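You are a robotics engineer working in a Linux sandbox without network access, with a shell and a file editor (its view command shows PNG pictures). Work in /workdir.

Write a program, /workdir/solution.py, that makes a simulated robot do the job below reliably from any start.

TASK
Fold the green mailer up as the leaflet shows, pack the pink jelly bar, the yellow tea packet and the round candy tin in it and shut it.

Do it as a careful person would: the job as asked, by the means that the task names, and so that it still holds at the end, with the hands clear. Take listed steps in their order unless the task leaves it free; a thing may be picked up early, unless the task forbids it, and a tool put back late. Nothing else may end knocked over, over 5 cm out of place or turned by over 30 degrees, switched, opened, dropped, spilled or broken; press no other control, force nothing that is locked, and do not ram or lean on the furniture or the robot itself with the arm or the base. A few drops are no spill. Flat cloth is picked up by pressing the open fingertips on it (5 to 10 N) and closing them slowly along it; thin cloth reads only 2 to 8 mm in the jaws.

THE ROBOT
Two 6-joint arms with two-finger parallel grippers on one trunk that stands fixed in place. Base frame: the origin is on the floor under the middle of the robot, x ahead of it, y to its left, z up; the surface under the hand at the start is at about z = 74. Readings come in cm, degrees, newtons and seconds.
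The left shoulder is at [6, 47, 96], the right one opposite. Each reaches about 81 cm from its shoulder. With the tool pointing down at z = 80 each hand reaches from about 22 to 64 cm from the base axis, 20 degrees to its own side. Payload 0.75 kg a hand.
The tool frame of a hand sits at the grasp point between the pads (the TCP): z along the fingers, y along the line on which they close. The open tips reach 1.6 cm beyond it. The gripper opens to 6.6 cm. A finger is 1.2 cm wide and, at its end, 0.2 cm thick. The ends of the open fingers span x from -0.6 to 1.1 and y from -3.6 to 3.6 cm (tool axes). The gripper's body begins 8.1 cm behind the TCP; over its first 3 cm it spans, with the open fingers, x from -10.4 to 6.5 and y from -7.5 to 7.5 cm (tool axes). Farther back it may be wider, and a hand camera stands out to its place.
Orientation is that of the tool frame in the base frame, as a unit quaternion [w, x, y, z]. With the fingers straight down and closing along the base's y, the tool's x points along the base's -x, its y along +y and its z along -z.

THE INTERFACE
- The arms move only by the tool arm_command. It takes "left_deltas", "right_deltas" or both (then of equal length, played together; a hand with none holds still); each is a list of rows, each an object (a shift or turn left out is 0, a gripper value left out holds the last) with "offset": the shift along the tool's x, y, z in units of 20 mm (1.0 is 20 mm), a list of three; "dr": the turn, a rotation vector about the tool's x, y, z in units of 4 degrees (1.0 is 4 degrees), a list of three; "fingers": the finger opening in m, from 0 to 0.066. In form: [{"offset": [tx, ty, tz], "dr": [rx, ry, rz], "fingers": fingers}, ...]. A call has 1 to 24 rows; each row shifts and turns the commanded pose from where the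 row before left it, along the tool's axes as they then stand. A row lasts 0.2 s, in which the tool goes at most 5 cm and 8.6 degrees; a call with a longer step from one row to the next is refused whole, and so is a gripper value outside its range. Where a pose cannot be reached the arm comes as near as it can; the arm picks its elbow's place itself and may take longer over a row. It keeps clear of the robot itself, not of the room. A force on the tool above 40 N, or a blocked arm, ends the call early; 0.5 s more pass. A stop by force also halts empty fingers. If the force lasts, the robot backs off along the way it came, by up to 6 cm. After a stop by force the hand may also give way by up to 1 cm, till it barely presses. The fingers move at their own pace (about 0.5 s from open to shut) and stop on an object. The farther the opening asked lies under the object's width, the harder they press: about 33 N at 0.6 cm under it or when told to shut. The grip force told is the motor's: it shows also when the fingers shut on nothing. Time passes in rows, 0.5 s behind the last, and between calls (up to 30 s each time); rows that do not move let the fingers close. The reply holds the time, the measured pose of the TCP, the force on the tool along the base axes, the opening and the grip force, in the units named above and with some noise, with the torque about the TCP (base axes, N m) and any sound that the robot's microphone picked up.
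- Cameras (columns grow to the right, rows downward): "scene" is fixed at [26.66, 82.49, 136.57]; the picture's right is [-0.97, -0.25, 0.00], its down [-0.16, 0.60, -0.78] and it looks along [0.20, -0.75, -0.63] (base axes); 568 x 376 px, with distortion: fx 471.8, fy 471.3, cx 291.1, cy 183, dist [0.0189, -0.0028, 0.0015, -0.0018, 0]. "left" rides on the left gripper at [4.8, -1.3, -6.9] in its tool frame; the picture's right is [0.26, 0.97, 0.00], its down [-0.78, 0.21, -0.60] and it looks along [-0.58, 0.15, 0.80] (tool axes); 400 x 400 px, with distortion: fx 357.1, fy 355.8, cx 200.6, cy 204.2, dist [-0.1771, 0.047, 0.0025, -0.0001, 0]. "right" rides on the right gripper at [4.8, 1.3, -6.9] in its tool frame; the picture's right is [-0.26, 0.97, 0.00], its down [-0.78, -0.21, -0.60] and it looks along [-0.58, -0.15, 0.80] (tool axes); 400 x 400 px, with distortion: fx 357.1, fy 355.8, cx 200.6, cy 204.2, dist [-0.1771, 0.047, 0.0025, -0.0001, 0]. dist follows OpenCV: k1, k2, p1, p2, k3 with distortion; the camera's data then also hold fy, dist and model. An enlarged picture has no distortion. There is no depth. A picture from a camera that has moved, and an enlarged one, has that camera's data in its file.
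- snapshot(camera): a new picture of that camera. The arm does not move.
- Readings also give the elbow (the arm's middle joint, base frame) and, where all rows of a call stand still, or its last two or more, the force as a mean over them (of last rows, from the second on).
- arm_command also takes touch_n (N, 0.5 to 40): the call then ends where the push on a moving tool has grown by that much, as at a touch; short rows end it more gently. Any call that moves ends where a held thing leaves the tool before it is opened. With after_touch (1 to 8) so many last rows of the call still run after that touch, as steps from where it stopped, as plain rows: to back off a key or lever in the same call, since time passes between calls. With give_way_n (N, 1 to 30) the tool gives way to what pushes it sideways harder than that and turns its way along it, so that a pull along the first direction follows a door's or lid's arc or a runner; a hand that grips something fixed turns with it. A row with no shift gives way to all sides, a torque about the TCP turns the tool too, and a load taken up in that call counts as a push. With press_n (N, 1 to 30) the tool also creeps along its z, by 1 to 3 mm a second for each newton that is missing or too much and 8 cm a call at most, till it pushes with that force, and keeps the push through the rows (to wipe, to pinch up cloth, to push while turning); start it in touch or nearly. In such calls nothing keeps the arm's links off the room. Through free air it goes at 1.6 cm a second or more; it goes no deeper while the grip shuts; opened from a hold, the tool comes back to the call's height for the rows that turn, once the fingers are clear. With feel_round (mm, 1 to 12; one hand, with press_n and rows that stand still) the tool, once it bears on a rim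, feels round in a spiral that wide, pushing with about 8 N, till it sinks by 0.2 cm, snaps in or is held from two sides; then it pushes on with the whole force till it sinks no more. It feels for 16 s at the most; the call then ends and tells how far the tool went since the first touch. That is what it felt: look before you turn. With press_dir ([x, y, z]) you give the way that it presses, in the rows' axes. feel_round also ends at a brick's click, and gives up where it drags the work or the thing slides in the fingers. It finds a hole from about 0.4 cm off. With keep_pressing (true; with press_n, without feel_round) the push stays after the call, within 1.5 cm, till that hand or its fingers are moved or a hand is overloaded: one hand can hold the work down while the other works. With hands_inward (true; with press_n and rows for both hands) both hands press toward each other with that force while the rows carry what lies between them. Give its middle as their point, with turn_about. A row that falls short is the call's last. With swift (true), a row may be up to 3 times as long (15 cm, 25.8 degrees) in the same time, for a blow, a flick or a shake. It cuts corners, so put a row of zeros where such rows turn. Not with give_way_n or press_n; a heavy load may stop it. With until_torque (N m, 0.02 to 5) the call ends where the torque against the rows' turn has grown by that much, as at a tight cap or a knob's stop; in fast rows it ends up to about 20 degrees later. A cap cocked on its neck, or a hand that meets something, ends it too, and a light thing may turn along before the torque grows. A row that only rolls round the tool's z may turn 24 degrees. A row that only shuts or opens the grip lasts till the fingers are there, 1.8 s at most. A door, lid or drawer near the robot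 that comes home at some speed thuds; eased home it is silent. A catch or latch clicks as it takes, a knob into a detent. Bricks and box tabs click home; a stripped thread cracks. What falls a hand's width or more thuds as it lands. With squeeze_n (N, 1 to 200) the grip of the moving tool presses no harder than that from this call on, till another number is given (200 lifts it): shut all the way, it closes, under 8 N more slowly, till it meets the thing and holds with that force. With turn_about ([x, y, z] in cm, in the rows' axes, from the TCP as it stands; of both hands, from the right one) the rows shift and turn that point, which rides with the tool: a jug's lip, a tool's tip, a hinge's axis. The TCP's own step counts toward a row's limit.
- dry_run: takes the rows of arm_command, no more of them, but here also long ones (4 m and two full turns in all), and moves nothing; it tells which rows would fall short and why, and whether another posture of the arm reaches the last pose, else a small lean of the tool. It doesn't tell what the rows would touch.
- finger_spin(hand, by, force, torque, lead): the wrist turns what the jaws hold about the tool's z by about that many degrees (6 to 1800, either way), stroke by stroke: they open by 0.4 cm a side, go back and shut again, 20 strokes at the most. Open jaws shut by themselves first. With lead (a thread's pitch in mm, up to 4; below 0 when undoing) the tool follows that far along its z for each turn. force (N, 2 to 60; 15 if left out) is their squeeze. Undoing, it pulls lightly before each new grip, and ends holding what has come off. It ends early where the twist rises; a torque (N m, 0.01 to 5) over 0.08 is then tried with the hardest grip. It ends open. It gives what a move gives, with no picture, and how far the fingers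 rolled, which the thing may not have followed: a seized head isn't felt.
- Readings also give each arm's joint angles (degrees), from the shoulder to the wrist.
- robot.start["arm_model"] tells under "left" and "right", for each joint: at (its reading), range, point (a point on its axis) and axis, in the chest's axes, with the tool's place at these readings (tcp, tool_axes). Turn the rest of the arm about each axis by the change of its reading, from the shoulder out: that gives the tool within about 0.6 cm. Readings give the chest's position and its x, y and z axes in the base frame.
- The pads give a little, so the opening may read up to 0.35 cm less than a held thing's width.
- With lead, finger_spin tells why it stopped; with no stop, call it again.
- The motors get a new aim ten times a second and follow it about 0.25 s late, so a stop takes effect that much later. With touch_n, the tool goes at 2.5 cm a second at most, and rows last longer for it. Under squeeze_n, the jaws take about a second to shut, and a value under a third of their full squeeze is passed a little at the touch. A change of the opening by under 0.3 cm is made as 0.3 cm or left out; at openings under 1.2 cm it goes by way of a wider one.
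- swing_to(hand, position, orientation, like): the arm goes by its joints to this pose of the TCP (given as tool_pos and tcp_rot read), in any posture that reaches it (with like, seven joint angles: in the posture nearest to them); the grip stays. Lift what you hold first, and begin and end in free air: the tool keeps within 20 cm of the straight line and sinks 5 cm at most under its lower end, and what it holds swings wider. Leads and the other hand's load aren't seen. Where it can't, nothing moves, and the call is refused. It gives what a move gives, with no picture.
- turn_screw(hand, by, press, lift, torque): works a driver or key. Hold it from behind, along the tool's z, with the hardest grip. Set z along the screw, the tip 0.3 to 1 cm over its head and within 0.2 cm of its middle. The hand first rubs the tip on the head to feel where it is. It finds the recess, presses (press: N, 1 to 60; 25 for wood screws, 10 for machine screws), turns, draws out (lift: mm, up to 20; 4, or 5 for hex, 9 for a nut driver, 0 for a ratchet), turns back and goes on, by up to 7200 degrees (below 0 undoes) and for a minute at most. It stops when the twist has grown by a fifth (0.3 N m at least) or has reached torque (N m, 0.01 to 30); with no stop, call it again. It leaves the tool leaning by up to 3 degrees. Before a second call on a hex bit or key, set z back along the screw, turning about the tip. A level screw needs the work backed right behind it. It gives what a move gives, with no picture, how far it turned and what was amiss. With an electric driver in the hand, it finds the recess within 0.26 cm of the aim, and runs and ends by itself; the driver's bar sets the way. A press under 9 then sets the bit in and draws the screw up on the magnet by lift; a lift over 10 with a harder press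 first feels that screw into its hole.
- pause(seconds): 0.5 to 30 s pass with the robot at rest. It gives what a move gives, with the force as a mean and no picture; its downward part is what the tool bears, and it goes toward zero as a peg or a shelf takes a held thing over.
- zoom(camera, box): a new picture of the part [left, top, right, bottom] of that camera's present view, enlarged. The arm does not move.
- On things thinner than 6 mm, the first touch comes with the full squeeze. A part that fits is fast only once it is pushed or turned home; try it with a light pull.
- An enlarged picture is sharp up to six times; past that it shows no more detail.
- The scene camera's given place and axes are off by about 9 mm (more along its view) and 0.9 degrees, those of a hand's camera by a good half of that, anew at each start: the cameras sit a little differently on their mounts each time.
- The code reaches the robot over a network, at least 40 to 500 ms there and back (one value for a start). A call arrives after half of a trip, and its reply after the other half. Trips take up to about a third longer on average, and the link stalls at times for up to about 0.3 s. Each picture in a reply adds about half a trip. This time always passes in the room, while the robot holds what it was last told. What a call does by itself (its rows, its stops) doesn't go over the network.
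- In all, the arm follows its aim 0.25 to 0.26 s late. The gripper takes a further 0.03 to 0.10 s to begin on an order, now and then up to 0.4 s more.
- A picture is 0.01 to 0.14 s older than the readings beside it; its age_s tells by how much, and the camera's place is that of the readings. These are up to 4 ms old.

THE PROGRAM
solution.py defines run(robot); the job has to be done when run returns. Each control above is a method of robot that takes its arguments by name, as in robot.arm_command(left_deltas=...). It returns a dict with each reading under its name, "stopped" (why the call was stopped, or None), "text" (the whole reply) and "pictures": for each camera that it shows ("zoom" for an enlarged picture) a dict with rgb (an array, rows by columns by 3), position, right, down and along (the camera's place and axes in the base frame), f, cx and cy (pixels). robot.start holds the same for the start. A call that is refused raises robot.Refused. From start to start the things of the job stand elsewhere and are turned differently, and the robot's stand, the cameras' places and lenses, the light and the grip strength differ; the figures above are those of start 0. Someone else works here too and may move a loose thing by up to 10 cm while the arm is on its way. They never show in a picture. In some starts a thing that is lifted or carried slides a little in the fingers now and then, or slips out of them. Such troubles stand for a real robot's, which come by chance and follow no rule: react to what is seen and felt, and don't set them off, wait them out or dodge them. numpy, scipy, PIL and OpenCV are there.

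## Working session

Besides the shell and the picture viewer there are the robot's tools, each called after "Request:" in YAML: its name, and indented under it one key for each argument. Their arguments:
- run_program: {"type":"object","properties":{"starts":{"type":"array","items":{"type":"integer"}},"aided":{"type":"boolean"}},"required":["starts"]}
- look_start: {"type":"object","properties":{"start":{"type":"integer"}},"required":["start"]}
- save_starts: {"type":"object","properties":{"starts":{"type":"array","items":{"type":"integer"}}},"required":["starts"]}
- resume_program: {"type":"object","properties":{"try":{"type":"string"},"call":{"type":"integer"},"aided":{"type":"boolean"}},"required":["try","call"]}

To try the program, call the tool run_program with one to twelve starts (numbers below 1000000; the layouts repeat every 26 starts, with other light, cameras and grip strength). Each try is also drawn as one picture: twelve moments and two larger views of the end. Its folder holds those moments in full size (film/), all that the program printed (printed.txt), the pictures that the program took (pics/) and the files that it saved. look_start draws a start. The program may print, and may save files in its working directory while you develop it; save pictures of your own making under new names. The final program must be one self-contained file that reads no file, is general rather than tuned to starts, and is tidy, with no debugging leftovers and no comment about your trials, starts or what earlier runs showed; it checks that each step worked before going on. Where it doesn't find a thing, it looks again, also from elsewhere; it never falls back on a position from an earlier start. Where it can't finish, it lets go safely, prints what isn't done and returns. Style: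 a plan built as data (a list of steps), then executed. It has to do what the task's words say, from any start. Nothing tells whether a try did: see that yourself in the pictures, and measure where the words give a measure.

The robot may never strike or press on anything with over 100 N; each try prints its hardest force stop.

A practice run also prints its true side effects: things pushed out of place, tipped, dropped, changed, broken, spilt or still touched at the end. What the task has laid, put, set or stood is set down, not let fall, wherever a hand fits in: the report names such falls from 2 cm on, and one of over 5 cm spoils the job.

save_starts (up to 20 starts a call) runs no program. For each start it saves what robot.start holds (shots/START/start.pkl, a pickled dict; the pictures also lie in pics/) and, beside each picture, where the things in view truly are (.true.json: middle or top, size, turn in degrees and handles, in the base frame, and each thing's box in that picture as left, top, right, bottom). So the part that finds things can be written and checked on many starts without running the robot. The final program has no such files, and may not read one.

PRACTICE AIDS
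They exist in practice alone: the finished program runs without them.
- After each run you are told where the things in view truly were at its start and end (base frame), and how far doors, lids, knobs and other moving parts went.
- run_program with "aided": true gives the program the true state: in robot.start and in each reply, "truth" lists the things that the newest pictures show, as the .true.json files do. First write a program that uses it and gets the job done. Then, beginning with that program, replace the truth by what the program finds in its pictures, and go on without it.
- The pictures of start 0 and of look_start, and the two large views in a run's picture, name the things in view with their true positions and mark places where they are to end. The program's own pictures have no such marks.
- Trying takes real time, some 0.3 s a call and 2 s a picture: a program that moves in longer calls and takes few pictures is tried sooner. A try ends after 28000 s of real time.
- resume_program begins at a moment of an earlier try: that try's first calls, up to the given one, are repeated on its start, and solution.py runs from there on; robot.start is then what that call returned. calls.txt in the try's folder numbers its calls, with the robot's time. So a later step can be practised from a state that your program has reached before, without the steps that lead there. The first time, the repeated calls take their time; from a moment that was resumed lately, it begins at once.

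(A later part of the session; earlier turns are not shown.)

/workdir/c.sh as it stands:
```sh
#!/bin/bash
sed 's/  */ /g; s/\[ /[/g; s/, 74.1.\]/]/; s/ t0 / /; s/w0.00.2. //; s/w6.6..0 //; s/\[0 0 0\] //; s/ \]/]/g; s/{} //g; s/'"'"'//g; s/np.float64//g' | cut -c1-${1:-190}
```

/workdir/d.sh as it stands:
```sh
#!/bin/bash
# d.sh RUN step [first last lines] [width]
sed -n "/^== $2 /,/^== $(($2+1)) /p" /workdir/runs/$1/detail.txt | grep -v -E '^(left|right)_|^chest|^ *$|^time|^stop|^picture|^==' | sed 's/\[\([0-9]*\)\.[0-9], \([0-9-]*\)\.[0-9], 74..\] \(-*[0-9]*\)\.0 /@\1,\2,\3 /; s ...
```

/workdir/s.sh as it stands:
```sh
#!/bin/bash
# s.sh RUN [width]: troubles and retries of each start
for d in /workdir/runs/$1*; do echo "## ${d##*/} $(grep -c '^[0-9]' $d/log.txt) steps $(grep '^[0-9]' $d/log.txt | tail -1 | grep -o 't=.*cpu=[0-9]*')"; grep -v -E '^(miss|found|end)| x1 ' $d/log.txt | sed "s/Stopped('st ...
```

Request:
run_program:
  starts: [78,79,81,82,84,85,86,87,88,89]
  aided: true

```text
start 78: the program ran to its end; ended at 988 s after 495 calls; force stops 0; side effects: none; picture: runs/069_start78/film.png
truly, at the start (base frame, cm): green mailer middle [44.8, 21.1, 74.1], turned -78.0 degrees; pink jelly bar middle [45.3, -14.3, 75.8], turned -87.0 degrees; green mailer inside top [45.2, 21.1, 74.3], turned -78.0 degrees; yellow tea packet middle [52.9, -13.9, 75.8], turned -87.0 degrees; round candy tin middle [36.9, -14.7, 75.8], turned -87.0 degrees; preserves board middle [44.7, -14.3, 74.4], turned -87.0 degrees; green mailer front wall middle [37.0, 19.3, 74.1], turned to -0.0 degrees (shut 90.0, open 0.0); green mailer right front ear middle [39.3, 9.3, 74.1], turned to -0.0 degrees (shut 90.0, open 0.0); green mailer right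 outer wall middle [47.2, 10.1, 74.1], turned to -0.0 degrees (shut 90.0, open 0.0); green mailer left front ear middle [34.9, 29.3, 74.1], turned to -0.0 degrees (shut 90.0, open 0.0); green mailer right wall top middle [47.9, 6.9, 74.1], turned to -0.0 degrees (shut 90.0, open 0.0); green mailer right inner wall middle [48.6, 3.8, 74.1], turned to -0.0 degrees (shut 90.0, open 0.0); green mailer left outer wall middle [42.4, 32.0, 74.1], turned to -0.0 degrees (shut 90.0, open 0.0); green mailer right back ear middle [54.7, 12.8, 74.1], turned to 0.0 degrees (shut 90.0, open 0.0); green mailer back wall middle [52.7, 22.8, 74.1], turned to -0.0 degrees (shut 90.0, open 0.0); green mailer left wall top middle [41.7, 35.2, 74.1], turned to -0.0 degrees (shut 90.0, open 0.0)
truly, at the end (base frame, cm): preserves board middle [44.7, -14.3, 74.4], turned -87.0 degrees; green mailer right wall top middle [42.4, 0.1, 80.0], turned to 79.9 degrees (shut 90.0, open 0.0); green mailer right outer wall middle [42.6, -0.2, 77.1], turned to 89.6 degrees (shut 90.0, open 0.0); green mailer right inner wall middle [42.2, 0.4, 77.3], turned to 99.3 degrees (shut 90.0, open 0.0); green mailer front wall middle [34.0, 4.5, 77.0], turned to 89.2 degrees (shut 90.0, open 0.0); green mailer left wall top middle [34.6, 14.1, 80.0], turned to 80.3 degrees (shut 90.0, open 0.0); green mailer lid middle [38.5, 7.1, 79.7], turned to 91.4 degrees (shut 90.0, open 0.0); green mailer left outer wall middle [34.4, 14.4, 77.1], turned to 89.6 degrees (shut 90.0, open 0.0); green mailer left inner wall middle [34.8, 13.7, 77.2], turned to 98.9 degrees (shut 90.0, open 0.0); green mailer left lid wing middle [35.1, 13.4, 77.6], turned to 91.2 degrees (shut 90.0, open 0.0)
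truly, parts that move: green mailer front wall turns from 90 (shut) to 0 (open) degrees: -0 at the start, -0 to 137.7 on the way, 89.2 at the end; green mailer right front ear turns from 90 (shut) to 0 (open) degrees: -0 at the start, -4.9 to 172 on the way, 89.5 at the end; green mailer right outer wall turns from 90 (shut) to 0 (open) degrees: -0 at the start, -1 to 90.4 on the way, 89.6 at the end; green mailer left front ear turns from 90 (shut) to 0 (open) degrees: -0 at the start, -4.9 to 170.4 on the way, 89.4 at the end; green mailer right wall top turns from 90 (shut) to 0 (open) degrees: -0 at the start, -0.7 to 98.1 on the way, 79.9 at the end; green mailer right inner wall turns from 90 (shut) to 0 (open) degrees: -0 at the start, -0 to 111.3 on the way, 99.3 at the end; green mailer left outer wall turns from 90 (shut) to 0 (open) degrees: -0 at the start, -0 to 90.4 on the way, 89.6 at the end; green mailer right back ear turns from 90 (shut) to 0 (open) degrees: 0 at the start, -59.5 to 167 on the way, 89.5 at the end

start 79: the program ran to its end; ended at 1176 s after 471 calls; force stops 0; side effects: none; picture: runs/069_start79/film.png
truly, at the start (base frame, cm): green mailer middle [32.7, 6.1, 74.1], turned -99.0 degrees; pink jelly bar middle [41.6, -24.5, 75.8], turned -90.0 degrees; green mailer inside top [33.1, 6.1, 74.3], turned -99.0 degrees; yellow tea packet middle [49.2, -24.5, 75.8], turned -90.0 degrees; round candy tin middle [33.2, -24.5, 75.8], turned -90.0 degrees; preserves board middle [41.0, -24.5, 74.4], turned -90.0 degrees; green mailer right inner wall middle [29.8, -11.2, 74.1], turned to -0.0 degrees (shut 90.0, open 0.0); green mailer right wall top middle [30.3, -8.1, 74.1], turned to -0.0 degrees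 (shut 90.0, open 0.0); green mailer right back ear middle [38.8, -5.2, 74.1], turned to 0.0 degrees (shut 90.0, open 0.0); green mailer front wall middle [24.8, 7.5, 74.1], turned to -0.0 degrees (shut 90.0, open 0.0); green mailer right outer wall middle [30.8, -5.0, 74.1], turned to -0.0 degrees (shut 90.0, open 0.0); green mailer right front ear middle [23.2, -2.7, 74.1], turned to -0.0 degrees (shut 90.0, open 0.0); green mailer right lid wing middle [46.9, -5.6, 74.1], turned to 0.0 degrees (shut 90.0, open 0.0); green mailer back wall middle [40.6, 4.8, 74.1], turned to -0.0 degrees (shut 90.0, open 0.0); green mailer left front ear middle [26.6, 17.5, 74.1], turned to -0.0 degrees (shut 90.0, open 0.0); green mailer left outer wall middle [34.5, 17.2, 74.1], turned to -0.0 degrees (shut 90.0, open 0.0)
truly, at the end (base frame, cm): green mailer middle [37.0, 1.5, 74.1], turned -61.0 degrees; preserves board middle [41.1, -24.5, 74.4], turned -90.0 degrees; green mailer right wall top middle [40.9, -5.5, 80.0], turned to 79.1 degrees (shut 90.0, open 0.0); green mailer right outer wall middle [41.1, -5.8, 77.1], turned to 89.6 degrees (shut 90.0, open 0.0); green mailer right inner wall middle [40.7, -5.2, 77.3], turned to 100.0 degrees (shut 90.0, open 0.0); green mailer front wall middle [32.5, -1.0, 77.0], turned to 89.2 degrees (shut 90.0, open 0.0); green mailer tuck flap middle [32.7, -0.9, 76.9], turned to 88.1 degrees (shut 90.0, open 0.0); green mailer lid middle [37.0, 1.5, 79.7], turned to 91.5 degrees (shut 90.0, open 0.0); green mailer back wall middle [41.4, 4.0, 77.1], turned to 91.2 degrees (shut 90.0, open 0.0); green mailer left wall top middle [33.1, 8.5, 80.0], turned to 80.1 degrees (shut 90.0, open 0.0); green mailer left lid wing middle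 [33.6, 7.7, 77.6], turned to 93.7 degrees (shut 90.0, open 0.0)
truly, parts that move: green mailer right inner wall turns from 90 (shut) to 0 (open) degrees: -0 at the start, -0 to 110.2 on the way, 100 at the end; green mailer right wall top turns from 90 (shut) to 0 (open) degrees: -0 at the start, -0.8 to 98.8 on the way, 79.1 at the end; green mailer right back ear turns from 90 (shut) to 0 (open) degrees: 0 at the start, -59.2 to 172 on the way, 89.5 at the end; green mailer front wall turns from 90 (shut) to 0 (open) degrees: -0 at the start, -0 to 128.2 on the way, 89.2 at the end; green mailer right outer wall turns from 90 (shut) to 0 (open) degrees: -0 at the start, -0.7 to 90.4 on the way, 89.6 at the end; green mailer right front ear turns from 90 (shut) to 0 (open) degrees: -0 at the start, -0 to 171.8 on the way, 89.4 at the end; green mailer right lid wing turns from 90 (shut) to 0 (open) degrees: 0 at the start, -6.4 to 172 on the way, 93.9 at the end; green mailer back wall turns from 90 (shut) to 0 (open) degrees: -0 at the start, -0 to 157.5 on the way, 91.2 at the end

start 81: the program ran to its end; ended at 1059 s after 467 calls; force stops 0; side effects: none; picture: runs/069_start81/film.png
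truly, at the start (base frame, cm): green mailer middle [37.0, 21.5, 74.1], turned -79.0 degrees; pink jelly bar middle [49.7, -9.4, 75.8], turned 112.0 degrees; green mailer inside top [37.4, 21.6, 74.3], turned -79.0 degrees; yellow tea packet middle [42.7, -12.3, 75.8], turned 112.0 degrees; round candy tin middle [57.5, -6.3, 75.8], turned 112.0 degrees; green mailer right outer wall middle [39.1, 10.5, 74.1], turned to -0.0 degrees (shut 90.0, open 0.0); green mailer front wall middle [29.1, 20.0, 74.1], turned to -0.0 degrees (shut 90.0, open 0.0); green mailer back wall middle [44.9, 23.0, 74.1], turned to -0.0 degrees (shut 90.0, open 0.0); green mailer right back ear middle [46.7, 12.9, 74.1], turned to 0.0 degrees (shut 90.0, open 0.0); green mailer right front ear middle [31.2, 10.0, 74.1], turned to -0.0 degrees (shut 90.0, open 0.0); green mailer right wall top middle [39.7, 7.3, 74.1], turned to -0.0 degrees (shut 90.0, open 0.0); green mailer right inner wall middle [40.3, 4.2, 74.1], turned to -0.0 degrees (shut 90.0, open 0.0); preserves board middle [50.3, -9.2, 74.4], turned 112.0 degrees; green mailer left outer wall middle [34.9, 32.6, 74.1], turned to -0.0 degrees (shut 90.0, open 0.0); green mailer left back ear middle [42.9, 33.1, 74.1], turned to 0.0 degrees (shut 90.0, open 0.0); green mailer left front ear middle [27.3, 30.1, 74.1], turned to -0.0 degrees (shut 90.0, open 0.0)
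truly, at the end (base frame, cm): napkin middle [46.1, 77.1, 75.6], its own corners [[37.4, 81.1, 74.5], [48.9, 85.6, 74.6], [51.9, 70.7, 77.3], [44.6, 67.8, 74.4]], 37% lying open; preserves board middle [50.3, -9.2, 74.4], turned 112.0 degrees; green mailer right wall top middle [43.2, 1.9, 80.0], turned to 80.4 degrees (shut 90.0, open 0.0); green mailer left wall top middle [35.0, 15.8, 80.0], turned to 79.7 degrees (shut 90.0, open 0.0); green mailer right outer wall middle [43.3, 1.7, 77.1], turned to 89.6 degrees (shut 90.0, open 0.0); green mailer right inner wall middle [43.0, 2.3, 77.2], turned to 98.8 degrees (shut 90.0, open 0.0); green mailer left outer wall middle [34.8, 16.0, 77.1], turned to 89.6 degrees (shut 90.0, open 0.0); green mailer left inner wall middle [35.2, 15.4, 77.3], turned to 99.5 degrees (shut 90.0, open 0.0); green mailer left lid wing middle [35.5, 15.0, 77.6], turned to 91.9 degrees (shut 90.0, open 0.0); green mailer front wall middle [34.6, 6.2, 77.0], turned to 89.2 degrees (shut 90.0, open 0.0)
truly, parts that move: green mailer right outer wall turns from 90 (shut) to 0 (open) degrees: -0 at the start, -0.9 to 90.5 on the way, 89.6 at the end; green mailer front wall turns from 90 (shut) to 0 (open) degrees: -0 at the start, -0 to 138.6 on the way, 89.2 at the end; green mailer back wall turns from 90 (shut) to 0 (open) degrees: -0 at the start, -0 to 158.6 on the way, 91.3 at the end; green mailer right back ear turns from 90 (shut) to 0 (open) degrees: 0 at the start, -62.9 to 167.6 on the way, 89.5 at the end; green mailer right front ear turns from 90 (shut) to 0 (open) degrees: -0 at the start, -6.4 to 170.2 on the way, 89.4 at the end; green mailer right wall top turns from 90 (shut) to 0 (open) degrees: -0 at the start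, -0.7 to 97.8 on the way, 80.4 at the end; green mailer right inner wall turns from 90 (shut) to 0 (open) degrees: -0 at the start, -0 to 111.5 on the way, 98.8 at the end; green mailer left outer wall turns from 90 (shut) to 0 (open) degrees: -0 at the start, -0 to 90.4 on the way, 89.6 at the end

start 82: the program ran to its end; ended at 752 s after 380 calls; force stops 0; side effects: none; picture: runs/069_start82/film.png
truly, at the start (base frame, cm): green mailer middle [38.6, 15.4, 74.1], turned -78.0 degrees; pink jelly bar middle [43.7, -19.2, 75.8], turned -87.0 degrees; green mailer inside top [39.0, 15.5, 74.3], turned -78.0 degrees; yellow tea packet middle [51.2, -18.8, 75.8], turned -87.0 degrees; round candy tin middle [35.3, -19.6, 75.8], turned -87.0 degrees; green mailer front wall middle [30.7, 13.8, 74.1], turned to -0.0 degrees (shut 90.0, open 0.0); green mailer right front ear middle [32.9, 3.8, 74.1], turned to -0.0 degrees (shut 90.0, open 0.0); green mailer right outer wall middle [40.9, 4.4, 74.1], turned to -0.0 degrees (shut 90.0, open 0.0); green mailer right wall top middle [41.5, 1.2, 74.1], turned to -0.0 degrees (shut 90.0, open 0.0); green mailer back wall middle [46.5, 17.1, 74.1], turned to -0.0 degrees (shut 90.0, open 0.0); green mailer right inner wall middle [42.2, -1.8, 74.1], turned to -0.0 degrees (shut 90.0, open 0.0); green mailer right back ear middle [48.4, 7.0, 74.1], turned to 0.0 degrees (shut 90.0, open 0.0); green mailer left front ear middle [28.8, 23.9, 74.1], turned to -0.0 degrees (shut 90.0, open 0.0); preserves board middle [43.1, -19.2, 74.4], turned -87.0 degrees; green mailer left outer wall middle [36.3, 26.4, 74.1], turned to -0.0 degrees (shut 90.0, open 0.0); green mailer left wall top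 middle [35.7, 29.6, 74.1], turned to -0.0 degrees (shut 90.0, open 0.0)
truly, at the end (base frame, cm): green mailer middle [44.2, -0.2, 74.1], turned -71.0 degrees; pink jelly bar middle [44.1, 3.0, 75.2], turned 17.0 degrees; green mailer inside top [44.6, -0.1, 74.3], turned -71.0 degrees; yellow tea packet middle [46.0, -2.4, 75.2], turned -162.0 degrees; round candy tin middle [35.3, -19.6, 75.8], turned -87.0 degrees; green mailer tuck flap middle [52.0, 2.5, 92.1], turned to -1.0 degrees (shut 90.0, open 0.0); green mailer left lid wing middle [46.9, 10.5, 84.9], turned to 10.7 degrees (shut 90.0, open 0.0); green mailer lid middle [50.3, 1.9, 84.8], turned to -13.1 degrees (shut 90.0, open 0.0); green mailer right lid wing middle [53.3, -6.9, 84.8], turned to 0.6 degrees (shut 90.0, open 0.0); green mailer right wall top middle [46.8, -7.8, 80.0], turned to 79.6 degrees (shut 90.0, open 0.0); green mailer front wall middle [39.3, -1.9, 77.0], turned to 89.1 degrees (shut 90.0, open 0.0); green mailer left wall top middle [41.6, 7.4, 80.0], turned to 80.2 degrees (shut 90.0, open 0.0); green mailer right front ear middle [44.1, -8.7, 76.9], turned to 89.4 degrees (shut 90.0, open 0.0); green mailer right inner wall middle [46.7, -7.4, 77.3], turned to 99.6 degrees (shut 90.0, open 0.0); green mailer right outer wall middle [46.9, -8.1, 77.1], turned to 89.6 degrees (shut 90.0, open 0.0); green mailer left inner wall middle [41.8, 7.0, 77.2], turned to 99.0 degrees (shut 90.0, open 0.0)
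truly, parts that move: green mailer front wall turns from 90 (shut) to 0 (open) degrees: -0 at the start, -0 to 135.3 on the way, 89.1 at the end; green mailer right front ear turns from 90 (shut) to 0 (open) degrees: -0 at the start, -1.3 to 169.9 on the way, 89.4 at the end; green mailer right outer wall turns from 90 (shut) to 0 (open) degrees: -0 at the start, -0.4 to 90.4 on the way, 89.6 at the end; green mailer right wall top turns from 90 (shut) to 0 (open) degrees: -0 at the start, -0.7 to 99.1 on the way, 79.6 at the end; green mailer back wall turns from 90 (shut) to 0 (open) degrees: -0 at the start, -0 to 156.3 on the way, 89.3 at the end; green mailer right inner wall turns from 90 (shut) to 0 (open) degrees: -0 at the start, -0 to 112.1 on the way, 99.6 at the end; green mailer right back ear turns from 90 (shut) to 0 (open) degrees: 0 at the start, -55.3 to 168.8 on the way, 89.4 at the end; green mailer left front ear turns from 90 (shut) to 0 (open) degrees: -0 at the start, -1.3 to 172 on the way, 89.4 at the end

start 84: the program ran to its end; ended at 1069 s after 478 calls; force stops 0; side effects: none; picture: runs/069_start84/film.png
truly, at the start (base frame, cm): green mailer middle [32.1, 3.1, 74.1], turned -98.0 degrees; pink jelly bar middle [38.9, -23.8, 75.8], turned -78.0 degrees; green mailer inside top [32.5, 3.0, 74.3], turned -98.0 degrees; yellow tea packet middle [46.3, -22.3, 75.8], turned -78.0 degrees; round candy tin middle [30.6, -25.5, 75.8], turned -78.0 degrees; green mailer back wall middle [40.1, 2.0, 74.1], turned to -0.0 degrees (shut 90.0, open 0.0); green mailer left back ear middle [41.3, 12.1, 74.1], turned to 0.0 degrees (shut 90.0, open 0.0); green mailer left outer wall middle [33.6, 14.2, 74.1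], turned to -0.0 degrees (shut 90.0, open 0.0); green mailer front wall middle [24.2, 4.2, 74.1], turned to -0.0 degrees (shut 90.0, open 0.0); preserves board middle [38.3, -24.0, 74.4], turned -78.0 degrees; green mailer right back ear middle [38.5, -8.1, 74.1], turned to 0.0 degrees (shut 90.0, open 0.0); green mailer lid middle [47.9, 0.9, 74.1], turned to -0.0 degrees (shut 90.0, open 0.0); green mailer right outer wall middle [30.6, -8.1, 74.1], turned to -0.0 degrees (shut 90.0, open 0.0); green mailer left wall top middle [34.1, 17.4, 74.1], turned to -0.0 degrees (shut 90.0, open 0.0); green mailer left front ear middle [25.7, 14.3, 74.1], turned to -0.0 degrees (shut 90.0, open 0.0); green mailer left lid wing middle [49.2, 10.1, 74.1], turned to 0.0 degrees (shut 90.0, open 0.0)
truly, at the end (base frame, cm): green mailer middle [38.0, 3.3, 74.1], turned -61.0 degrees; napkin middle [36.1, 62.0, 75.6], its own corners [[27.4, 66.1, 74.5], [38.9, 70.6, 74.6], [41.9, 55.7, 77.3], [34.6, 52.8, 74.4]], 37% lying open; preserves board middle [38.3, -24.0, 74.4], turned -78.0 degrees; green mailer right wall top middle [41.9, -3.7, 80.0], turned to 80.0 degrees (shut 90.0, open 0.0); green mailer right outer wall middle [42.0, -4.0, 77.1], turned to 89.6 degrees (shut 90.0, open 0.0); green mailer right inner wall middle [41.7, -3.4, 77.3], turned to 99.2 degrees (shut 90.0, open 0.0); green mailer right lid wing middle [41.5, -2.9, 77.6], turned to 91.9 degrees (shut 90.0, open 0.0); green mailer front wall middle [33.4, 0.7, 77.0], turned to 89.1 degrees (shut 90.0, open 0.0); green mailer tuck flap middle [33.7, 0.9, 76.9], turned to 88.2 degrees (shut 90.0, open 0.0); green mailer lid middle [38.0, 3.3, 79.7], turned to 91.4 degrees (shut 90.0, open 0.0);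 green mailer back wall middle [42.4, 5.7, 77.1], turned to 91.3 degrees (shut 90.0, open 0.0)
truly, parts that move: green mailer back wall turns from 90 (shut) to 0 (open) degrees: -0 at the start, -0 to 157.3 on the way, 91.3 at the end; green mailer left back ear turns from 90 (shut) to 0 (open) degrees: 0 at the start, -28.8 to 168.4 on the way, 89.5 at the end; green mailer left outer wall turns from 90 (shut) to 0 (open) degrees: -0 at the start, -0 to 90.4 on the way, 89.6 at the end; green mailer front wall turns from 90 (shut) to 0 (open) degrees: -0 at the start, -0 to 127.5 on the way, 89.1 at the end; green mailer right back ear turns from 90 (shut) to 0 (open) degrees: 0 at the start, -58.2 to 163.4 on the way, 89.5 at the end; green mailer lid turns from 90 (shut) to 0 (open) degrees: -0 at the start, -34.7 to 91.4 on the way, 91.4 at the end; green mailer right outer wall turns from 90 (shut) to 0 (open) degrees: -0 at the start, -0.5 to 90.4 on the way, 89.6 at the end; green mailer left wall top turns from 90 (shut) to 0 (open) degrees: -0 at the start, -0 to 99.3 on the way, 80.6 at the end

start 85: the program ran to its end; ended at 1125 s after 490 calls; force stops 1, the hardest at 40 N; side effects: none; picture: runs/069_start85/film.png
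truly, at the start (base frame, cm): green mailer middle [38.7, 10.1, 74.1], turned -57.0 degrees; pink jelly bar middle [43.5, -21.8, 75.8], turned 93.0 degrees; green mailer inside top [39.1, 10.3, 74.3], turned -57.0 degrees; yellow tea packet middle [35.9, -22.2, 75.8], turned 93.0 degrees; round candy tin middle [51.8, -21.4, 75.8], turned 93.0 degrees; preserves board middle [44.1, -21.8, 74.4], turned 93.0 degrees; green mailer front wall middle [32.0, 5.7, 74.1], turned to -0.0 degrees (shut 90.0, open 0.0); green mailer left front ear middle [26.5, 14.4, 74.1], turned to -0.0 degrees (shut 90.0, open 0.0); green mailer left outer wall middle [32.6, 19.5, 74.1], turned to -0.0 degrees (shut 90.0, open 0.0); green mailer right front ear middle [37.7, -2.8, 74.1], turned to -0.0 degrees (shut 90.0, open 0.0); green mailer back wall middle [45.5, 14.5, 74.1], turned to -0.0 degrees (shut 90.0, open 0.0); green mailer left wall top middle [30.9, 22.3, 74.1], turned to -0.0 degrees (shut 90.0, open 0.0); green mailer right outer wall middle [44.9, 0.7, 74.1], turned to -0.0 degrees (shut 90.0, open 0.0); green mailer left back ear middle [39.8, 23.0, 74.1], turned to 0.0 degrees (shut 90.0, open 0.0); green mailer left inner wall middle [29.1, 24.9, 74.1], turned to -0.0 degrees (shut 90.0, open 0.0); green mailer right wall top middle [46.6, -2.1, 74.1], turned to -0.0 degrees (shut 90.0, open 0.0)
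truly, at the end (base frame, cm): green mailer middle [37.8, 5.2, 74.1], turned -60.0 degrees; preserves board middle [44.0, -21.8, 74.4], turned 93.0 degrees; green mailer right wall top middle [41.7, -1.8, 80.0], turned to 78.8 degrees (shut 90.0, open 0.0); green mailer right outer wall middle [41.9, -2.1, 77.1], turned to 89.6 degrees (shut 90.0, open 0.0); green mailer right inner wall middle [41.5, -1.4, 77.3], turned to 100.4 degrees (shut 90.0, open 0.0); green mailer front wall middle [33.2, 2.6, 77.0], turned to 89.2 degrees (shut 90.0, open 0.0); green mailer tuck flap middle [33.5, 2.8, 76.9], turned to 88.1 degrees (shut 90.0, open 0.0); green mailer lid middle [37.8, 5.2, 79.7], turned to 91.4 degrees (shut 90.0, open 0.0); green mailer left wall top middle [33.8, 12.2, 80.0], turned to 80.4 degrees (shut 90.0, open 0.0)
truly, parts that move: green mailer front wall turns from 90 (shut) to 0 (open) degrees: -0 at the start, -0 to 138.3 on the way, 89.2 at the end; green mailer left front ear turns from 90 (shut) to 0 (open) degrees: -0 at the start, -6.4 to 167.6 on the way, 89.4 at the end; green mailer left outer wall turns from 90 (shut) to 0 (open) degrees: -0 at the start, -0 to 90.4 on the way, 89.6 at the end; green mailer right front ear turns from 90 (shut) to 0 (open) degrees: -0 at the start, -6.4 to 167.8 on the way, 89.5 at the end; green mailer back wall turns from 90 (shut) to 0 (open) degrees: -0 at the start, -0 to 155.8 on the way, 91.2 at the end; green mailer left wall top turns from 90 (shut) to 0 (open) degrees: -0 at the start, -0.2 to 99.3 on the way, 80.4 at the end; green mailer right outer wall turns from 90 (shut) to 0 (open) degrees: -0 at the start, -1 to 90.4 on the way, 89.6 at the end; green mailer left back ear turns from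 90 (shut) to 0 (open) degrees: 0 at the start, -25.5 to 167.4 on the way, 89.5 at the end

start 86: the program ran to its end; ended at 1067 s after 487 calls; force stops 0; side effects: none; picture: runs/069_start86/film.png
truly, at the start (base frame, cm): green mailer middle [39.0, 9.5, 74.1], turned -73.0 degrees; pink jelly bar middle [44.4, -27.5, 75.8], turned -73.0 degrees; green mailer inside top [39.4, 9.6, 74.3], turned -73.0 degrees; yellow tea packet middle [51.7, -25.3, 75.8], turned -73.0 degrees; round candy tin middle [36.3, -29.9, 75.8], turned -73.0 degrees; preserves board middle [43.8, -27.7, 74.4], turned -73.0 degrees; green mailer front wall middle [31.4, 7.1, 74.1], turned to -0.0 degrees (shut 90.0, open 0.0); green mailer left front ear middle [28.4, 16.9, 74.1], turned to -0.0 degrees (shut 90.0, open 0.0); green mailer right front ear middle [34.6, -2.6, 74.1], turned to -0.0 degrees (shut 90.0, open 0.0); green mailer left outer wall middle [35.7, 20.2, 74.1], turned to -0.0 degrees (shut 90.0, open 0.0); green mailer right inner wall middle [44.3, -7.3, 74.1], turned to -0.0 degrees (shut 90.0, open 0.0); green mailer right outer wall middle [42.4, -1.2, 74.1], turned to -0.0 degrees (shut 90.0, open 0.0); green mailer back wall middle [46.7, 11.9, 74.1], turned to -0.0 degrees (shut 90.0, open 0.0); green mailer left wall top middle [34.7, 23.3, 74.1], turned to -0.0 degrees (shut 90.0, open 0.0); green mailer right wall top middle [43.4, -4.3, 74.1], turned to -0.0 degrees (shut 90.0, open 0.0); green mailer left back ear middle [43.5, 21.6, 74.1], turned to 0.0 degrees (shut 90.0, open 0.0)
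truly, at the end (base frame, cm): green mailer middle [38.1, 3.8, 74.1], turned -61.0 degrees; napkin middle [41.1, 62.0, 75.6], its own corners [[32.4, 66.1, 74.5], [43.9, 70.6, 74.6], [46.9, 55.7, 77.3], [39.6, 52.8, 74.4]], 37% lying open; preserves board middle [43.8, -27.7, 74.4], turned -73.0 degrees; green mailer right wall top middle [42.0, -3.2, 80.0], turned to 79.7 degrees (shut 90.0, open 0.0); green mailer right outer wall middle [42.2, -3.5, 77.1], turned to 89.6 degrees (shut 90.0, open 0.0); green mailer right inner wall middle [41.8, -2.9, 77.3], turned to 99.5 degrees (shut 90.0, open 0.0); green mailer front wall middle [33.5, 1.2, 77.0], turned to 89.2 degrees (shut 90.0, open 0.0); green mailer tuck flap middle [33.8, 1.4, 76.9], turned to 88.1 degrees (shut 90.0, open 0.0); green mailer lid middle [38.1, 3.8, 79.7], turned to 91.4 degrees (shut 90.0, open 0.0)
truly, parts that move: green mailer front wall turns from 90 (shut) to 0 (open) degrees: -0 at the start, -0 to 136 on the way, 89.2 at the end; green mailer left front ear turns from 90 (shut) to 0 (open) degrees: -0 at the start, -1.8 to 169.8 on the way, 89.5 at the end; green mailer right front ear turns from 90 (shut) to 0 (open) degrees: -0 at the start, -1.9 to 170.3 on the way, 89.4 at the end; green mailer left outer wall turns from 90 (shut) to 0 (open) degrees: -0 at the start, -0 to 90.4 on the way, 89.6 at the end; green mailer right inner wall turns from 90 (shut) to 0 (open) degrees: -0 at the start, -0 to 109.2 on the way, 99.5 at the end; green mailer right outer wall turns from 90 (shut) to 0 (open) degrees: -0 at the start, -0.4 to 90.4 on the way, 89.6 at the end; green mailer back wall turns from 90 (shut) to 0 (open) degrees: -0 at the start, -0 to 156.6 on the way, 91.2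 at the end; green mailer left wall top turns from 90 (shut) to 0 (open) degrees: -0 at the start, -0 to 99.2 on the way, 79.4 at the end

start 87: the program ran to its end; ended at 1147 s after 510 calls; force stops 0; side effects: none; picture: runs/069_start87/film.png
truly, at the start (base frame, cm): green mailer middle [32.5, 19.3, 74.1], turned -84.0 degrees; pink jelly bar middle [39.1, -17.3, 75.8], turned 88.0 degrees; green mailer inside top [32.9, 19.4, 74.3], turned -84.0 degrees; yellow tea packet middle [31.5, -17.0, 75.8], turned 88.0 degrees; round candy tin middle [47.5, -17.7, 75.8], turned 88.0 degrees; preserves board middle [39.7, -17.4, 74.4], turned 88.0 degrees; green mailer right outer wall middle [33.5, 8.1, 74.1], turned to -0.0 degrees (shut 90.0, open 0.0); green mailer right front ear middle [25.6, 8.4, 74.1], turned to -0.0 degrees (shut 90.0, open 0.0); green mailer front wall middle [24.5, 18.6, 74.1], turned to -0.0 degrees (shut 90.0, open 0.0); green mailer right wall top middle [33.9, 4.9, 74.1], turned to -0.0 degrees (shut 90.0, open 0.0); green mailer right back ear middle [41.3, 9.9, 74.1], turned to 0.0 degrees (shut 90.0, open 0.0); green mailer back wall middle [40.5, 20.1, 74.1], turned to -0.0 degrees (shut 90.0, open 0.0); green mailer right inner wall middle [34.2, 1.8, 74.1], turned to -0.0 degrees (shut 90.0, open 0.0); green mailer left outer wall middle [31.4, 30.5, 74.1], turned to -0.0 degrees (shut 90.0, open 0.0); green mailer left front ear middle [23.6, 28.8, 74.1], turned to -0.0 degrees (shut 90.0, open 0.0); green mailer right lid wing middle [49.3, 11.6, 74.1], turned to 0.0 degrees (shut 90.0, open 0.0)
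truly, at the end (base frame, cm): green mailer middle [36.7, 4.9, 74.1], turned -61.0 degrees; napkin middle [36.1, 72.0, 75.6], its own corners [[27.4, 76.1, 74.5], [38.9, 80.6, 74.6], [41.9, 65.7, 77.3], [34.6, 62.8, 74.4]], 37% lying open; preserves board middle [39.7, -17.4, 74.4], turned 88.0 degrees; green mailer right front ear middle [38.0, -3.5, 76.9], turned to 89.4 degrees (shut 90.0, open 0.0); green mailer right wall top middle [40.6, -2.1, 80.0], turned to 79.9 degrees (shut 90.0, open 0.0); green mailer right outer wall middle [40.7, -2.4, 77.1], turned to 89.6 degrees (shut 90.0, open 0.0); green mailer right inner wall middle [40.4, -1.8, 77.3], turned to 99.2 degrees (shut 90.0, open 0.0); green mailer right lid wing middle [40.2, -1.3, 77.6], turned to 93.1 degrees (shut 90.0, open 0.0); green mailer front wall middle [32.1, 2.4, 77.0], turned to 89.1 degrees (shut 90.0, open 0.0); green mailer tuck flap middle [32.4, 2.5, 76.9], turned to 88.2 degrees (shut 90.0, open 0.0); green mailer lid middle [36.7, 4.9, 79.7], turned to 91.3 degrees (shut 90.0, open 0.0); green mailer left wall top middle [32.8, 11.9, 80.0], turned to 79.8 degrees (shut 90.0, open 0.0)
truly, parts that move: green mailer right outer wall turns from 90 (shut) to 0 (open) degrees: -0 at the start, -0.1 to 90.4 on the way, 89.6 at the end; green mailer right front ear turns from 90 (shut) to 0 (open) degrees: -0 at the start, -0.3 to 166.6 on the way, 89.4 at the end; green mailer front wall turns from 90 (shut) to 0 (open) degrees: -0 at the start, -0 to 133 on the way, 89.1 at the end; green mailer right wall top turns from 90 (shut) to 0 (open) degrees: -0 at the start, -0.7 to 99.1 on the way, 79.9 at the end; green mailer right back ear turns from 90 (shut) to 0 (open) degrees: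 0 at the start, -49.6 to 166.7 on the way, 89.5 at the end; green mailer back wall turns from 90 (shut) to 0 (open) degrees: -0 at the start, -0 to 154.7 on the way, 91.3 at the end; green mailer right inner wall turns from 90 (shut) to 0 (open) degrees: -0 at the start, -0 to 108.9 on the way, 99.2 at the end; green mailer left outer wall turns from 90 (shut) to 0 (open) degrees: -0 at the start, -0.4 to 90.4 on the way, 89.6 at the end

start 88: the program ran to its end; ended at 1161 s after 536 calls; force stops 0; side effects: none; picture: runs/069_start88/film.png
truly, at the start (base frame, cm): green mailer middle [30.9, 19.2, 74.1], turned -100.0 degrees; pink jelly bar middle [37.1, -17.4, 75.8], turned -93.0 degrees; green mailer inside top [31.3, 19.1, 74.3], turned -100.0 degrees; yellow tea packet middle [44.7, -17.8, 75.8], turned -93.0 degrees; round candy tin middle [28.7, -17.1, 75.8], turned -93.0 degrees; green mailer right outer wall middle [28.9, 8.1, 74.1], turned to -0.0 degrees (shut 90.0, open 0.0); green mailer back wall middle [38.8, 17.7, 74.1], turned to -0.0 degrees (shut 90.0, open 0.0); green mailer right back ear middle [36.9, 7.7, 74.1], turned to 0.0 degrees (shut 90.0, open 0.0); green mailer right wall top middle [28.3, 4.9, 74.1], turned to -0.0 degrees (shut 90.0, open 0.0); green mailer front wall middle [23.0, 20.6, 74.1], turned to -0.0 degrees (shut 90.0, open 0.0); green mailer right front ear middle [21.3, 10.5, 74.1], turned to -0.0 degrees (shut 90.0, open 0.0); green mailer right inner wall middle [27.7, 1.8, 74.1], turned to -0.0 degrees (shut 90.0, open 0.0); green mailer lid middle [46.6, 16.3, 74.1], turned to -0.0 degrees (shut 90.0, open 0.0); green mailer right lid wing middle [45.0, 7.2, 74.1], turned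 to 0.0 degrees (shut 90.0, open 0.0); green mailer left back ear middle [40.5, 27.8, 74.1], turned to 0.0 degrees (shut 90.0, open 0.0); green mailer left outer wall middle [32.9, 30.3, 74.1], turned to -0.0 degrees (shut 90.0, open 0.0)
truly, at the end (base frame, cm): green mailer middle [37.7, 4.9, 74.1], turned -60.0 degrees; preserves board middle [36.5, -17.4, 74.4], turned -93.0 degrees; napkin middle [41.1, 72.0, 75.6], its own corners [[32.4, 76.1, 74.5], [43.9, 80.6, 74.6], [46.9, 65.7, 77.3], [39.6, 62.8, 74.4]], 37% lying open; green mailer right front ear middle [39.1, -3.6, 76.9], turned to 89.5 degrees (shut 90.0, open 0.0); green mailer right wall top middle [41.7, -2.1, 80.0], turned to 79.2 degrees (shut 90.0, open 0.0); green mailer right outer wall middle [41.8, -2.4, 77.1], turned to 89.6 degrees (shut 90.0, open 0.0); green mailer right inner wall middle [41.5, -1.8, 77.3], turned to 100.0 degrees (shut 90.0, open 0.0); green mailer right lid wing middle [41.3, -1.3, 77.6], turned to 92.4 degrees (shut 90.0, open 0.0); green mailer front wall middle [33.2, 2.3, 77.0], turned to 89.2 degrees (shut 90.0, open 0.0); green mailer tuck flap middle [33.5, 2.4, 76.9], turned to 88.1 degrees (shut 90.0, open 0.0); green mailer lid middle [37.7, 4.9, 79.7], turned to 91.5 degrees (shut 90.0, open 0.0); green mailer left wall top middle [33.7, 11.8, 80.0], turned to 81.0 degrees (shut 90.0, open 0.0)
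truly, parts that move: green mailer right outer wall turns from 90 (shut) to 0 (open) degrees: -0 at the start, -0.3 to 90.4 on the way, 89.6 at the end; green mailer back wall turns from 90 (shut) to 0 (open) degrees: -0 at the start, -0 to 155.3 on the way, 91.2 at the end; green mailer right back ear turns from 90 (shut) to 0 (open) degrees: 0 at the start, -54.8 to 164 on the way, 89.5 at the end; green mailer right wall top turns from 90 (shut) to 0 (open) degrees: -0 at the start, -0.8 to 98.8 on the way, 79.2 at the end; green mailer front wall turns from 90 (shut) to 0 (open) degrees: -0 at the start, -0 to 138.5 on the way, 89.2 at the end; green mailer right front ear turns from 90 (shut) to 0 (open) degrees: -0 at the start, -6.1 to 172 on the way, 89.5 at the end; green mailer right inner wall turns from 90 (shut) to 0 (open) degrees: -0 at the start, -0 to 111.9 on the way, 100 at the end; green mailer lid turns from 90 (shut) to 0 (open) degrees: -0 at the start, -32.4 to 91.5 on the way, 91.5 at the end

start 89: the program ran to its end; ended at 927 s after 448 calls; force stops 0; side effects: none; picture: runs/069_start89/film.png
truly, at the start (base frame, cm): green mailer middle [36.6, 8.9, 74.1], turned -84.0 degrees; pink jelly bar middle [42.1, -27.7, 75.8], turned -12.0 degrees; green mailer inside top [37.0, 9.0, 74.3], turned -84.0 degrees; yellow tea packet middle [43.6, -20.3, 75.8], turned -12.0 degrees; round candy tin middle [40.4, -35.9, 75.8], turned -12.0 degrees; preserves board middle [42.0, -28.3, 74.4], turned -12.0 degrees; green mailer front wall middle [28.6, 8.1, 74.1], turned to -0.0 degrees (shut 90.0, open 0.0); green mailer right outer wall middle [37.7, -2.3, 74.1], turned to -0.0 degrees (shut 90.0, open 0.0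); green mailer right front ear middle [29.8, -2.1, 74.1], turned to -0.0 degrees (shut 90.0, open 0.0); green mailer back wall middle [44.6, 9.7, 74.1], turned to -0.0 degrees (shut 90.0, open 0.0); green mailer right wall top middle [38.0, -5.5, 74.1], turned to -0.0 degrees (shut 90.0, open 0.0); green mailer right back ear middle [45.5, -0.5, 74.1], turned to 0.0 degrees (shut 90.0, open 0.0); green mailer right inner wall middle [38.4, -8.6, 74.1], turned to -0.0 degrees (shut 90.0, open 0.0); green mailer left outer wall middle [35.5, 20.1, 74.1], turned to -0.0 degrees (shut 90.0, open 0.0); green mailer left front ear middle [27.7, 18.3, 74.1], turned to -0.0 degrees (shut 90.0, open 0.0); green mailer left back ear middle [43.5, 19.9, 74.1], turned to 0.0 degrees (shut 90.0, open 0.0)
truly, at the end (base frame, cm): green mailer middle [36.7, 2.3, 74.1], turned -60.0 degrees; napkin middle [41.1, 62.0, 75.6], its own corners [[32.4, 66.1, 74.5], [43.9, 70.6, 74.6], [46.9, 55.7, 77.3], [39.6, 52.8, 74.4]], 37% lying open; preserves board middle [42.0, -28.3, 74.4], turned -12.0 degrees; green mailer right wall top middle [40.7, -4.7, 80.0], turned to 80.0 degrees (shut 90.0, open 0.0); green mailer right outer wall middle [40.9, -4.9, 77.1], turned to 89.6 degrees (shut 90.0, open 0.0); green mailer right inner wall middle [40.5, -4.3, 77.2], turned to 99.2 degrees (shut 90.0, open 0.0); green mailer front wall middle [32.2, -0.3, 77.0], turned to 89.2 degrees (shut 90.0, open 0.0); green mailer tuck flap middle [32.5, -0.2, 76.9], turned to 88.2 degrees (shut 90.0, open 0.0); green mailer lid middle [36.7, 2.3, 79.7], turned to 91.4 degrees (shut 90.0, open 0.0); green mailer back wall middle [41.1, 4.8, 77.1], turned to 91.3 degrees (shut 90.0, open 0.0); green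 mailer left wall top middle [32.7, 9.2, 80.0], turned to 80.8 degrees (shut 90.0, open 0.0); green mailer left lid wing middle [33.2, 8.5, 77.6], turned to 91.8 degrees (shut 90.0, open 0.0)
truly, parts that move: green mailer front wall turns from 90 (shut) to 0 (open) degrees: -0 at the start, -0 to 130.7 on the way, 89.2 at the end; green mailer right outer wall turns from 90 (shut) to 0 (open) degrees: -0 at the start, -0.6 to 90.4 on the way, 89.6 at the end; green mailer right front ear turns from 90 (shut) to 0 (open) degrees: -0 at the start, -0.1 to 172 on the way, 89.4 at the end; green mailer back wall turns from 90 (shut) to 0 (open) degrees: -0 at the start, -0 to 157.4 on the way, 91.3 at the end; green mailer right wall top turns from 90 (shut) to 0 (open) degrees: -0 at the start, -0.7 to 98.2 on the way, 80 at the end; green mailer right back ear turns from 90 (shut) to 0 (open) degrees: 0 at the start, -59.3 to 165 on the way, 89.5 at the end; green mailer right inner wall turns from 90 (shut) to 0 (open) degrees: -0 at the start, -0 to 111.5 on the way, 99.2 at the end; green mailer left outer wall turns from 90 (shut) to 0 (open) degrees: -0 at the start, -0 to 90.4 on the way, 89.6 at the end
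```

```bash
cd /workdir && ./s.sh 069 150; tail -8 runs/069_start82/log.txt | cut -c1-400
```

```text
## 069_start78 21 steps t=977 cpu=104
 ! 101 right hand has no grip on mailer) [raise_back, hold, take]
 ! 114 right hand has no grip on mailer) [raise_back, hold, take]
3 [98] start back walls fold x3 [42 14 0] b=41
 ! 193 right hand has no grip on mailer) [fold_ears, work, hold]
5 [190] fold left ears in x2 [ 36 15 -10] lfe=90 lbe=90
## 069_start79 21 steps t=1160 cpu=89
 ! 142 right hand has no grip on mailer) [crease_back, make_room, take]
4 [139] fold back wall up x2 [36 12 2] b=92
## 069_start81 21 steps t=1045 cpu=89
 ! 257 right outer panel stands at 76 degrees) []
8 [218] roll right side wall in x2 [33 11 5] ro=90 rt=81 ri=98
## 069_start82 14 steps t=751 cpu=92
 ! 90 right hand has no grip on mailer) [raise_back, hold, take]
3 [87] start back walls fold x2 [38 16 8] b=41
 ! 168 right hand has no grip on mailer) [fold_ears, work, hold]
5 [165] fold left ears in x2 [39 15 -4] lfe=93 lbe=92
 ! 208 left hand has no grip on mailer) [fold_ears, work, hold]
 ! 221 left hand has no grip on mailer) [fold_ears, work, hold]
6 [200] fold right ears in x3 [42 12 -6] rfe=96 rbe=95
, in find
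 self.turn_to("right", target, FROM_ABOVE[first:])
 ~~~~~~~~~~~~^^^^^^^^^^^^^^^^^^^^^^^^^^^^^^^^^^^^^
 File "solution.py", line 1418, in turn_to
 self.reach(hand, pose, OPEN)
 ~~~~~~~~~~^^^^^^^^^^^^^^^^^^
 File "solution.py", line 2533, in reach
 try: super().reach(hand, pose, opening)
 ~~~~~~~~~~~~~^^^^^^^^^^^^^^^^^^^^^
 File "solution.py", line 633, in reach
 self.arms.settle(hand)
 ~~~~~~~~~~~~~~~~^^^^^^
 File "solution.py", line 416, in settle
 self.swing(hand, arm.kin.pose(arm.q + arm.lead(arm.q, 0)))
 ~~~~~~~~~~^^^^^^^^^^^^^^^^^^^^^^^^^^^^^^^^^^^^^^^^^^^^^^^^
 File "solution.py", line 406, in swing
 like = np.insert(np.degrees(arm.kin.solve(pose)) * arm.kin.sense, 2, 0.0)
 ~~~~~~~~~~^^^^^^^^^^^^^^^^^^^^^
TypeError: loop of ufunc does not support argument 0 of type NoneType which has no callable degrees method

## 069_start84 21 steps t=1056 cpu=88
 ! 205 left hand has no grip on mailer) [fold_ears, work, hold]
6 [196] fold right ears in x2 [40 11 1] rfe=93 rbe=94
 ! 382 left hand has no grip on mailer) [fold_flap, work, hold]
15 [379] fold flap in x2 [44 -1 7] fl=57
## 069_start85 21 steps t=1112 cpu=97
 ! 87 front panel stands at 14 degrees) []
1 [54] start front walls fold x2 [39 12 13] f=30
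 ! 120 40N l row 5 [crease_front]
2 [113] fold front wall up x2 [42 13 20] f=71
 ! 193 right hand has no grip on mailer) [fold_ears, work, hold]
5 [190] fold left ears in x2 [41 12 0] lfe=101 lbe=93
## 069_start86 21 steps t=1054 cpu=96
 ! 101 right hand has no grip on mailer) [raise_back, hold, take]
 ! 114 right hand has no grip on mailer) [raise_back, hold, take]
3 [98] start back walls fold x3 [39 9 25] b=40
## 069_start87 21 steps t=1134 cpu=120
 ! 102 right hand has no grip on mailer) [raise_back, hold, take]
3 [99] start back walls fold x2 [33 19 15] b=42
 ! 140 right hand has no grip on mailer) [crease_back, make_room, take]
4 [137] fold back wall up x2 [35 16 2] b=91
 ! 191 right hand has no grip on mailer) [fold_ears, work, hold]
5 [188] fold left ears in x2 [37 16 -6] lfe=92 lbe=91
 ! 233 left hand has no grip on mailer) [fold_ears, work, hold]
 ! 246 left hand has no grip on mailer) [fold_ears, work, hold]
6 [224] fold right ears in x3 [42 14 -9] rfe=91 rbe=93
## 069_start88 21 steps t=1148 cpu=110
 ! 87 front panel stands at 12 degrees) []
1 [55] start front walls fold x2 [36 19 10] f=31
 ! 131 right hand has no grip on mailer) [raise_back, hold, take]
 ! 144 right hand has no grip on mailer) [raise_back, hold, take]
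3 [128] start back walls fold x3 [36 17 13] b=40
 ! 222 right hand has no grip on mailer) [fold_ears, work, hold]
 ! 235 right hand has no grip on mailer) [fold_ears, work, hold]
5 [219] fold left ears in x3 [36 18 -6] lfe=92 lbe=93
## 069_start89 21 steps t=915 cpu=84
 ! 115 left hand has no grip on mailer) [crease_back, make_room, take]
4 [112] fold back wall up x2 [38 13 -2] b=91
  File "solution.py", line 416, in settle
    self.swing(hand, arm.kin.pose(arm.q + arm.lead(arm.q, 0)))
    ~~~~~~~~~~^^^^^^^^^^^^^^^^^^^^^^^^^^^^^^^^^^^^^^^^^^^^^^^^
  File "solution.py", line 406, in swing
    like = np.insert(np.degrees(arm.kin.solve(pose)) * arm.kin.sense, 2, 0.0)
                     ~~~~~~~~~~^^^^^^^^^^^^^^^^^^^^^
TypeError: loop of ufunc does not support argument 0 of type NoneType which has no callable degrees method
```

```bash
cd /workdir && ./d.sh 069_start78 3 1 24 170; grep -A16 -E '^--- (100|101) ' runs/069_start78/text.txt | grep -E '^---|right_gripper|time' 
```

```text
99 to r [-6.74 -7.97 6.8] lag0.5 w4.61/0 [-2 -5 1] @41,17,-90 fw=70 
100 go r [-5.33 -4.4 3.] lag0.3 w0.26/6 [-12 -16 3] @41,17,-90 t1 fw=86 
TROUBLE Trouble(the right hand has no grip on the mailer)
107 LOOK lr m0 [42.2 16.8 1.7] f=69 miss [0.03 0.] -0.0 true 
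111 LOOK lr m0 [42.2 16.8 1.7] f=69 miss [0.05 0.03] -0.1 true 
112 to r [-6.74 -7.74 6.95] lag0.2 w4.61/0 [-10 -12 2] @42,17,-88 fw=70 
113 go r [-5.28 -4.42 2.77] lag0.1 w0.26/7 [-13 -16 3] @42,17,-88 t1 fw=87 
TROUBLE Trouble(the right hand has no grip on the mailer)
120 LOOK lr m0 [42.5 16.5 3.4] f=69 miss [-0. 0.02] -0.3 true 
124 LOOK lr m0 [42.5 16.5 3.4] f=69 miss [0.03 0.07] 0.2 true 
125 to r [-6.37 -7.67 7.] lag0.3 w4.57/0 [2 2 1] @42,16,-86 fw=70 
126 go r [-5.31 -4.39 3.01] lag0.3 w0.19/31 [-13 -16 4] @42,17,-86 t1 fw=87 
129 LOOK l m0 [42.3 16.6 3.5] f=89 miss [-0.08 0.02] -0.0 true 
drag [42.27 16.63 3.48] -> [42. 15. 4.]
130 dragged r [-5.03 -4.49 2.9] lag0.2 w0.19/31 [-1 1 0] @42,15,-86 fw=88 
131 go r [-5.58 -4.51 2.82] lag0.2 w0.19/31 [-1 -2 -3] @42,15,-86 fw=77 
133 LOOK l m0 [42. 15.2 3.8] f=78 miss [-0.03 0.08] 0.2 true 
134 to l [17.04 13.89 1.44] lag0.3 [-6 0 2] @42,15,-86 fw=77 
135 go r [-4.86 -5.11 7.47] lag0.5 w0.19/31 [0 1 -7] [42.3, 15.3, 78.2] -85.0 t10 fw=76 
136 go l [16.86 5.1 0.36] lag0.4 [-14 7 6] [42.4, 15.2, 78.6] -87.0 t9 bw=1 fw=79 llw=3 l=1 
137 go r [-5.38 -4.54 3.12] lag0.2 w0.19/31 [2 0 4] [42.3, 15.5, 75.3] -87.0 t8 bw=1 fw=85 llw=2 
138 go r [-6.69 -7.73 6.98] lag0.5 w3.38/0 [10 14 -6] [42.6, 15.4, 75.0] -88.0 t9 bw=1 fw=69 llw=2 
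139 to r [-0.84 -2.5 2.69] lag0.2 [2 2 1] [42.6, 15.4, 75.0] -88.0 t9 bw=1 fw=69 llw=2 
140 go r [-1.24 -3.13 0.36] lag0.7 [4 4 15] @42,14,-89 bw=12 fw=69 llw=14 l=3 
--- 100 arm_command {'right_deltas': 13} None 
time: 198.1
right_gripper_width: 0.26
right_gripper_force: 6.1
--- 101 pause {'seconds': 1} None 
time: 199.7
right_gripper_width: 0.26
```

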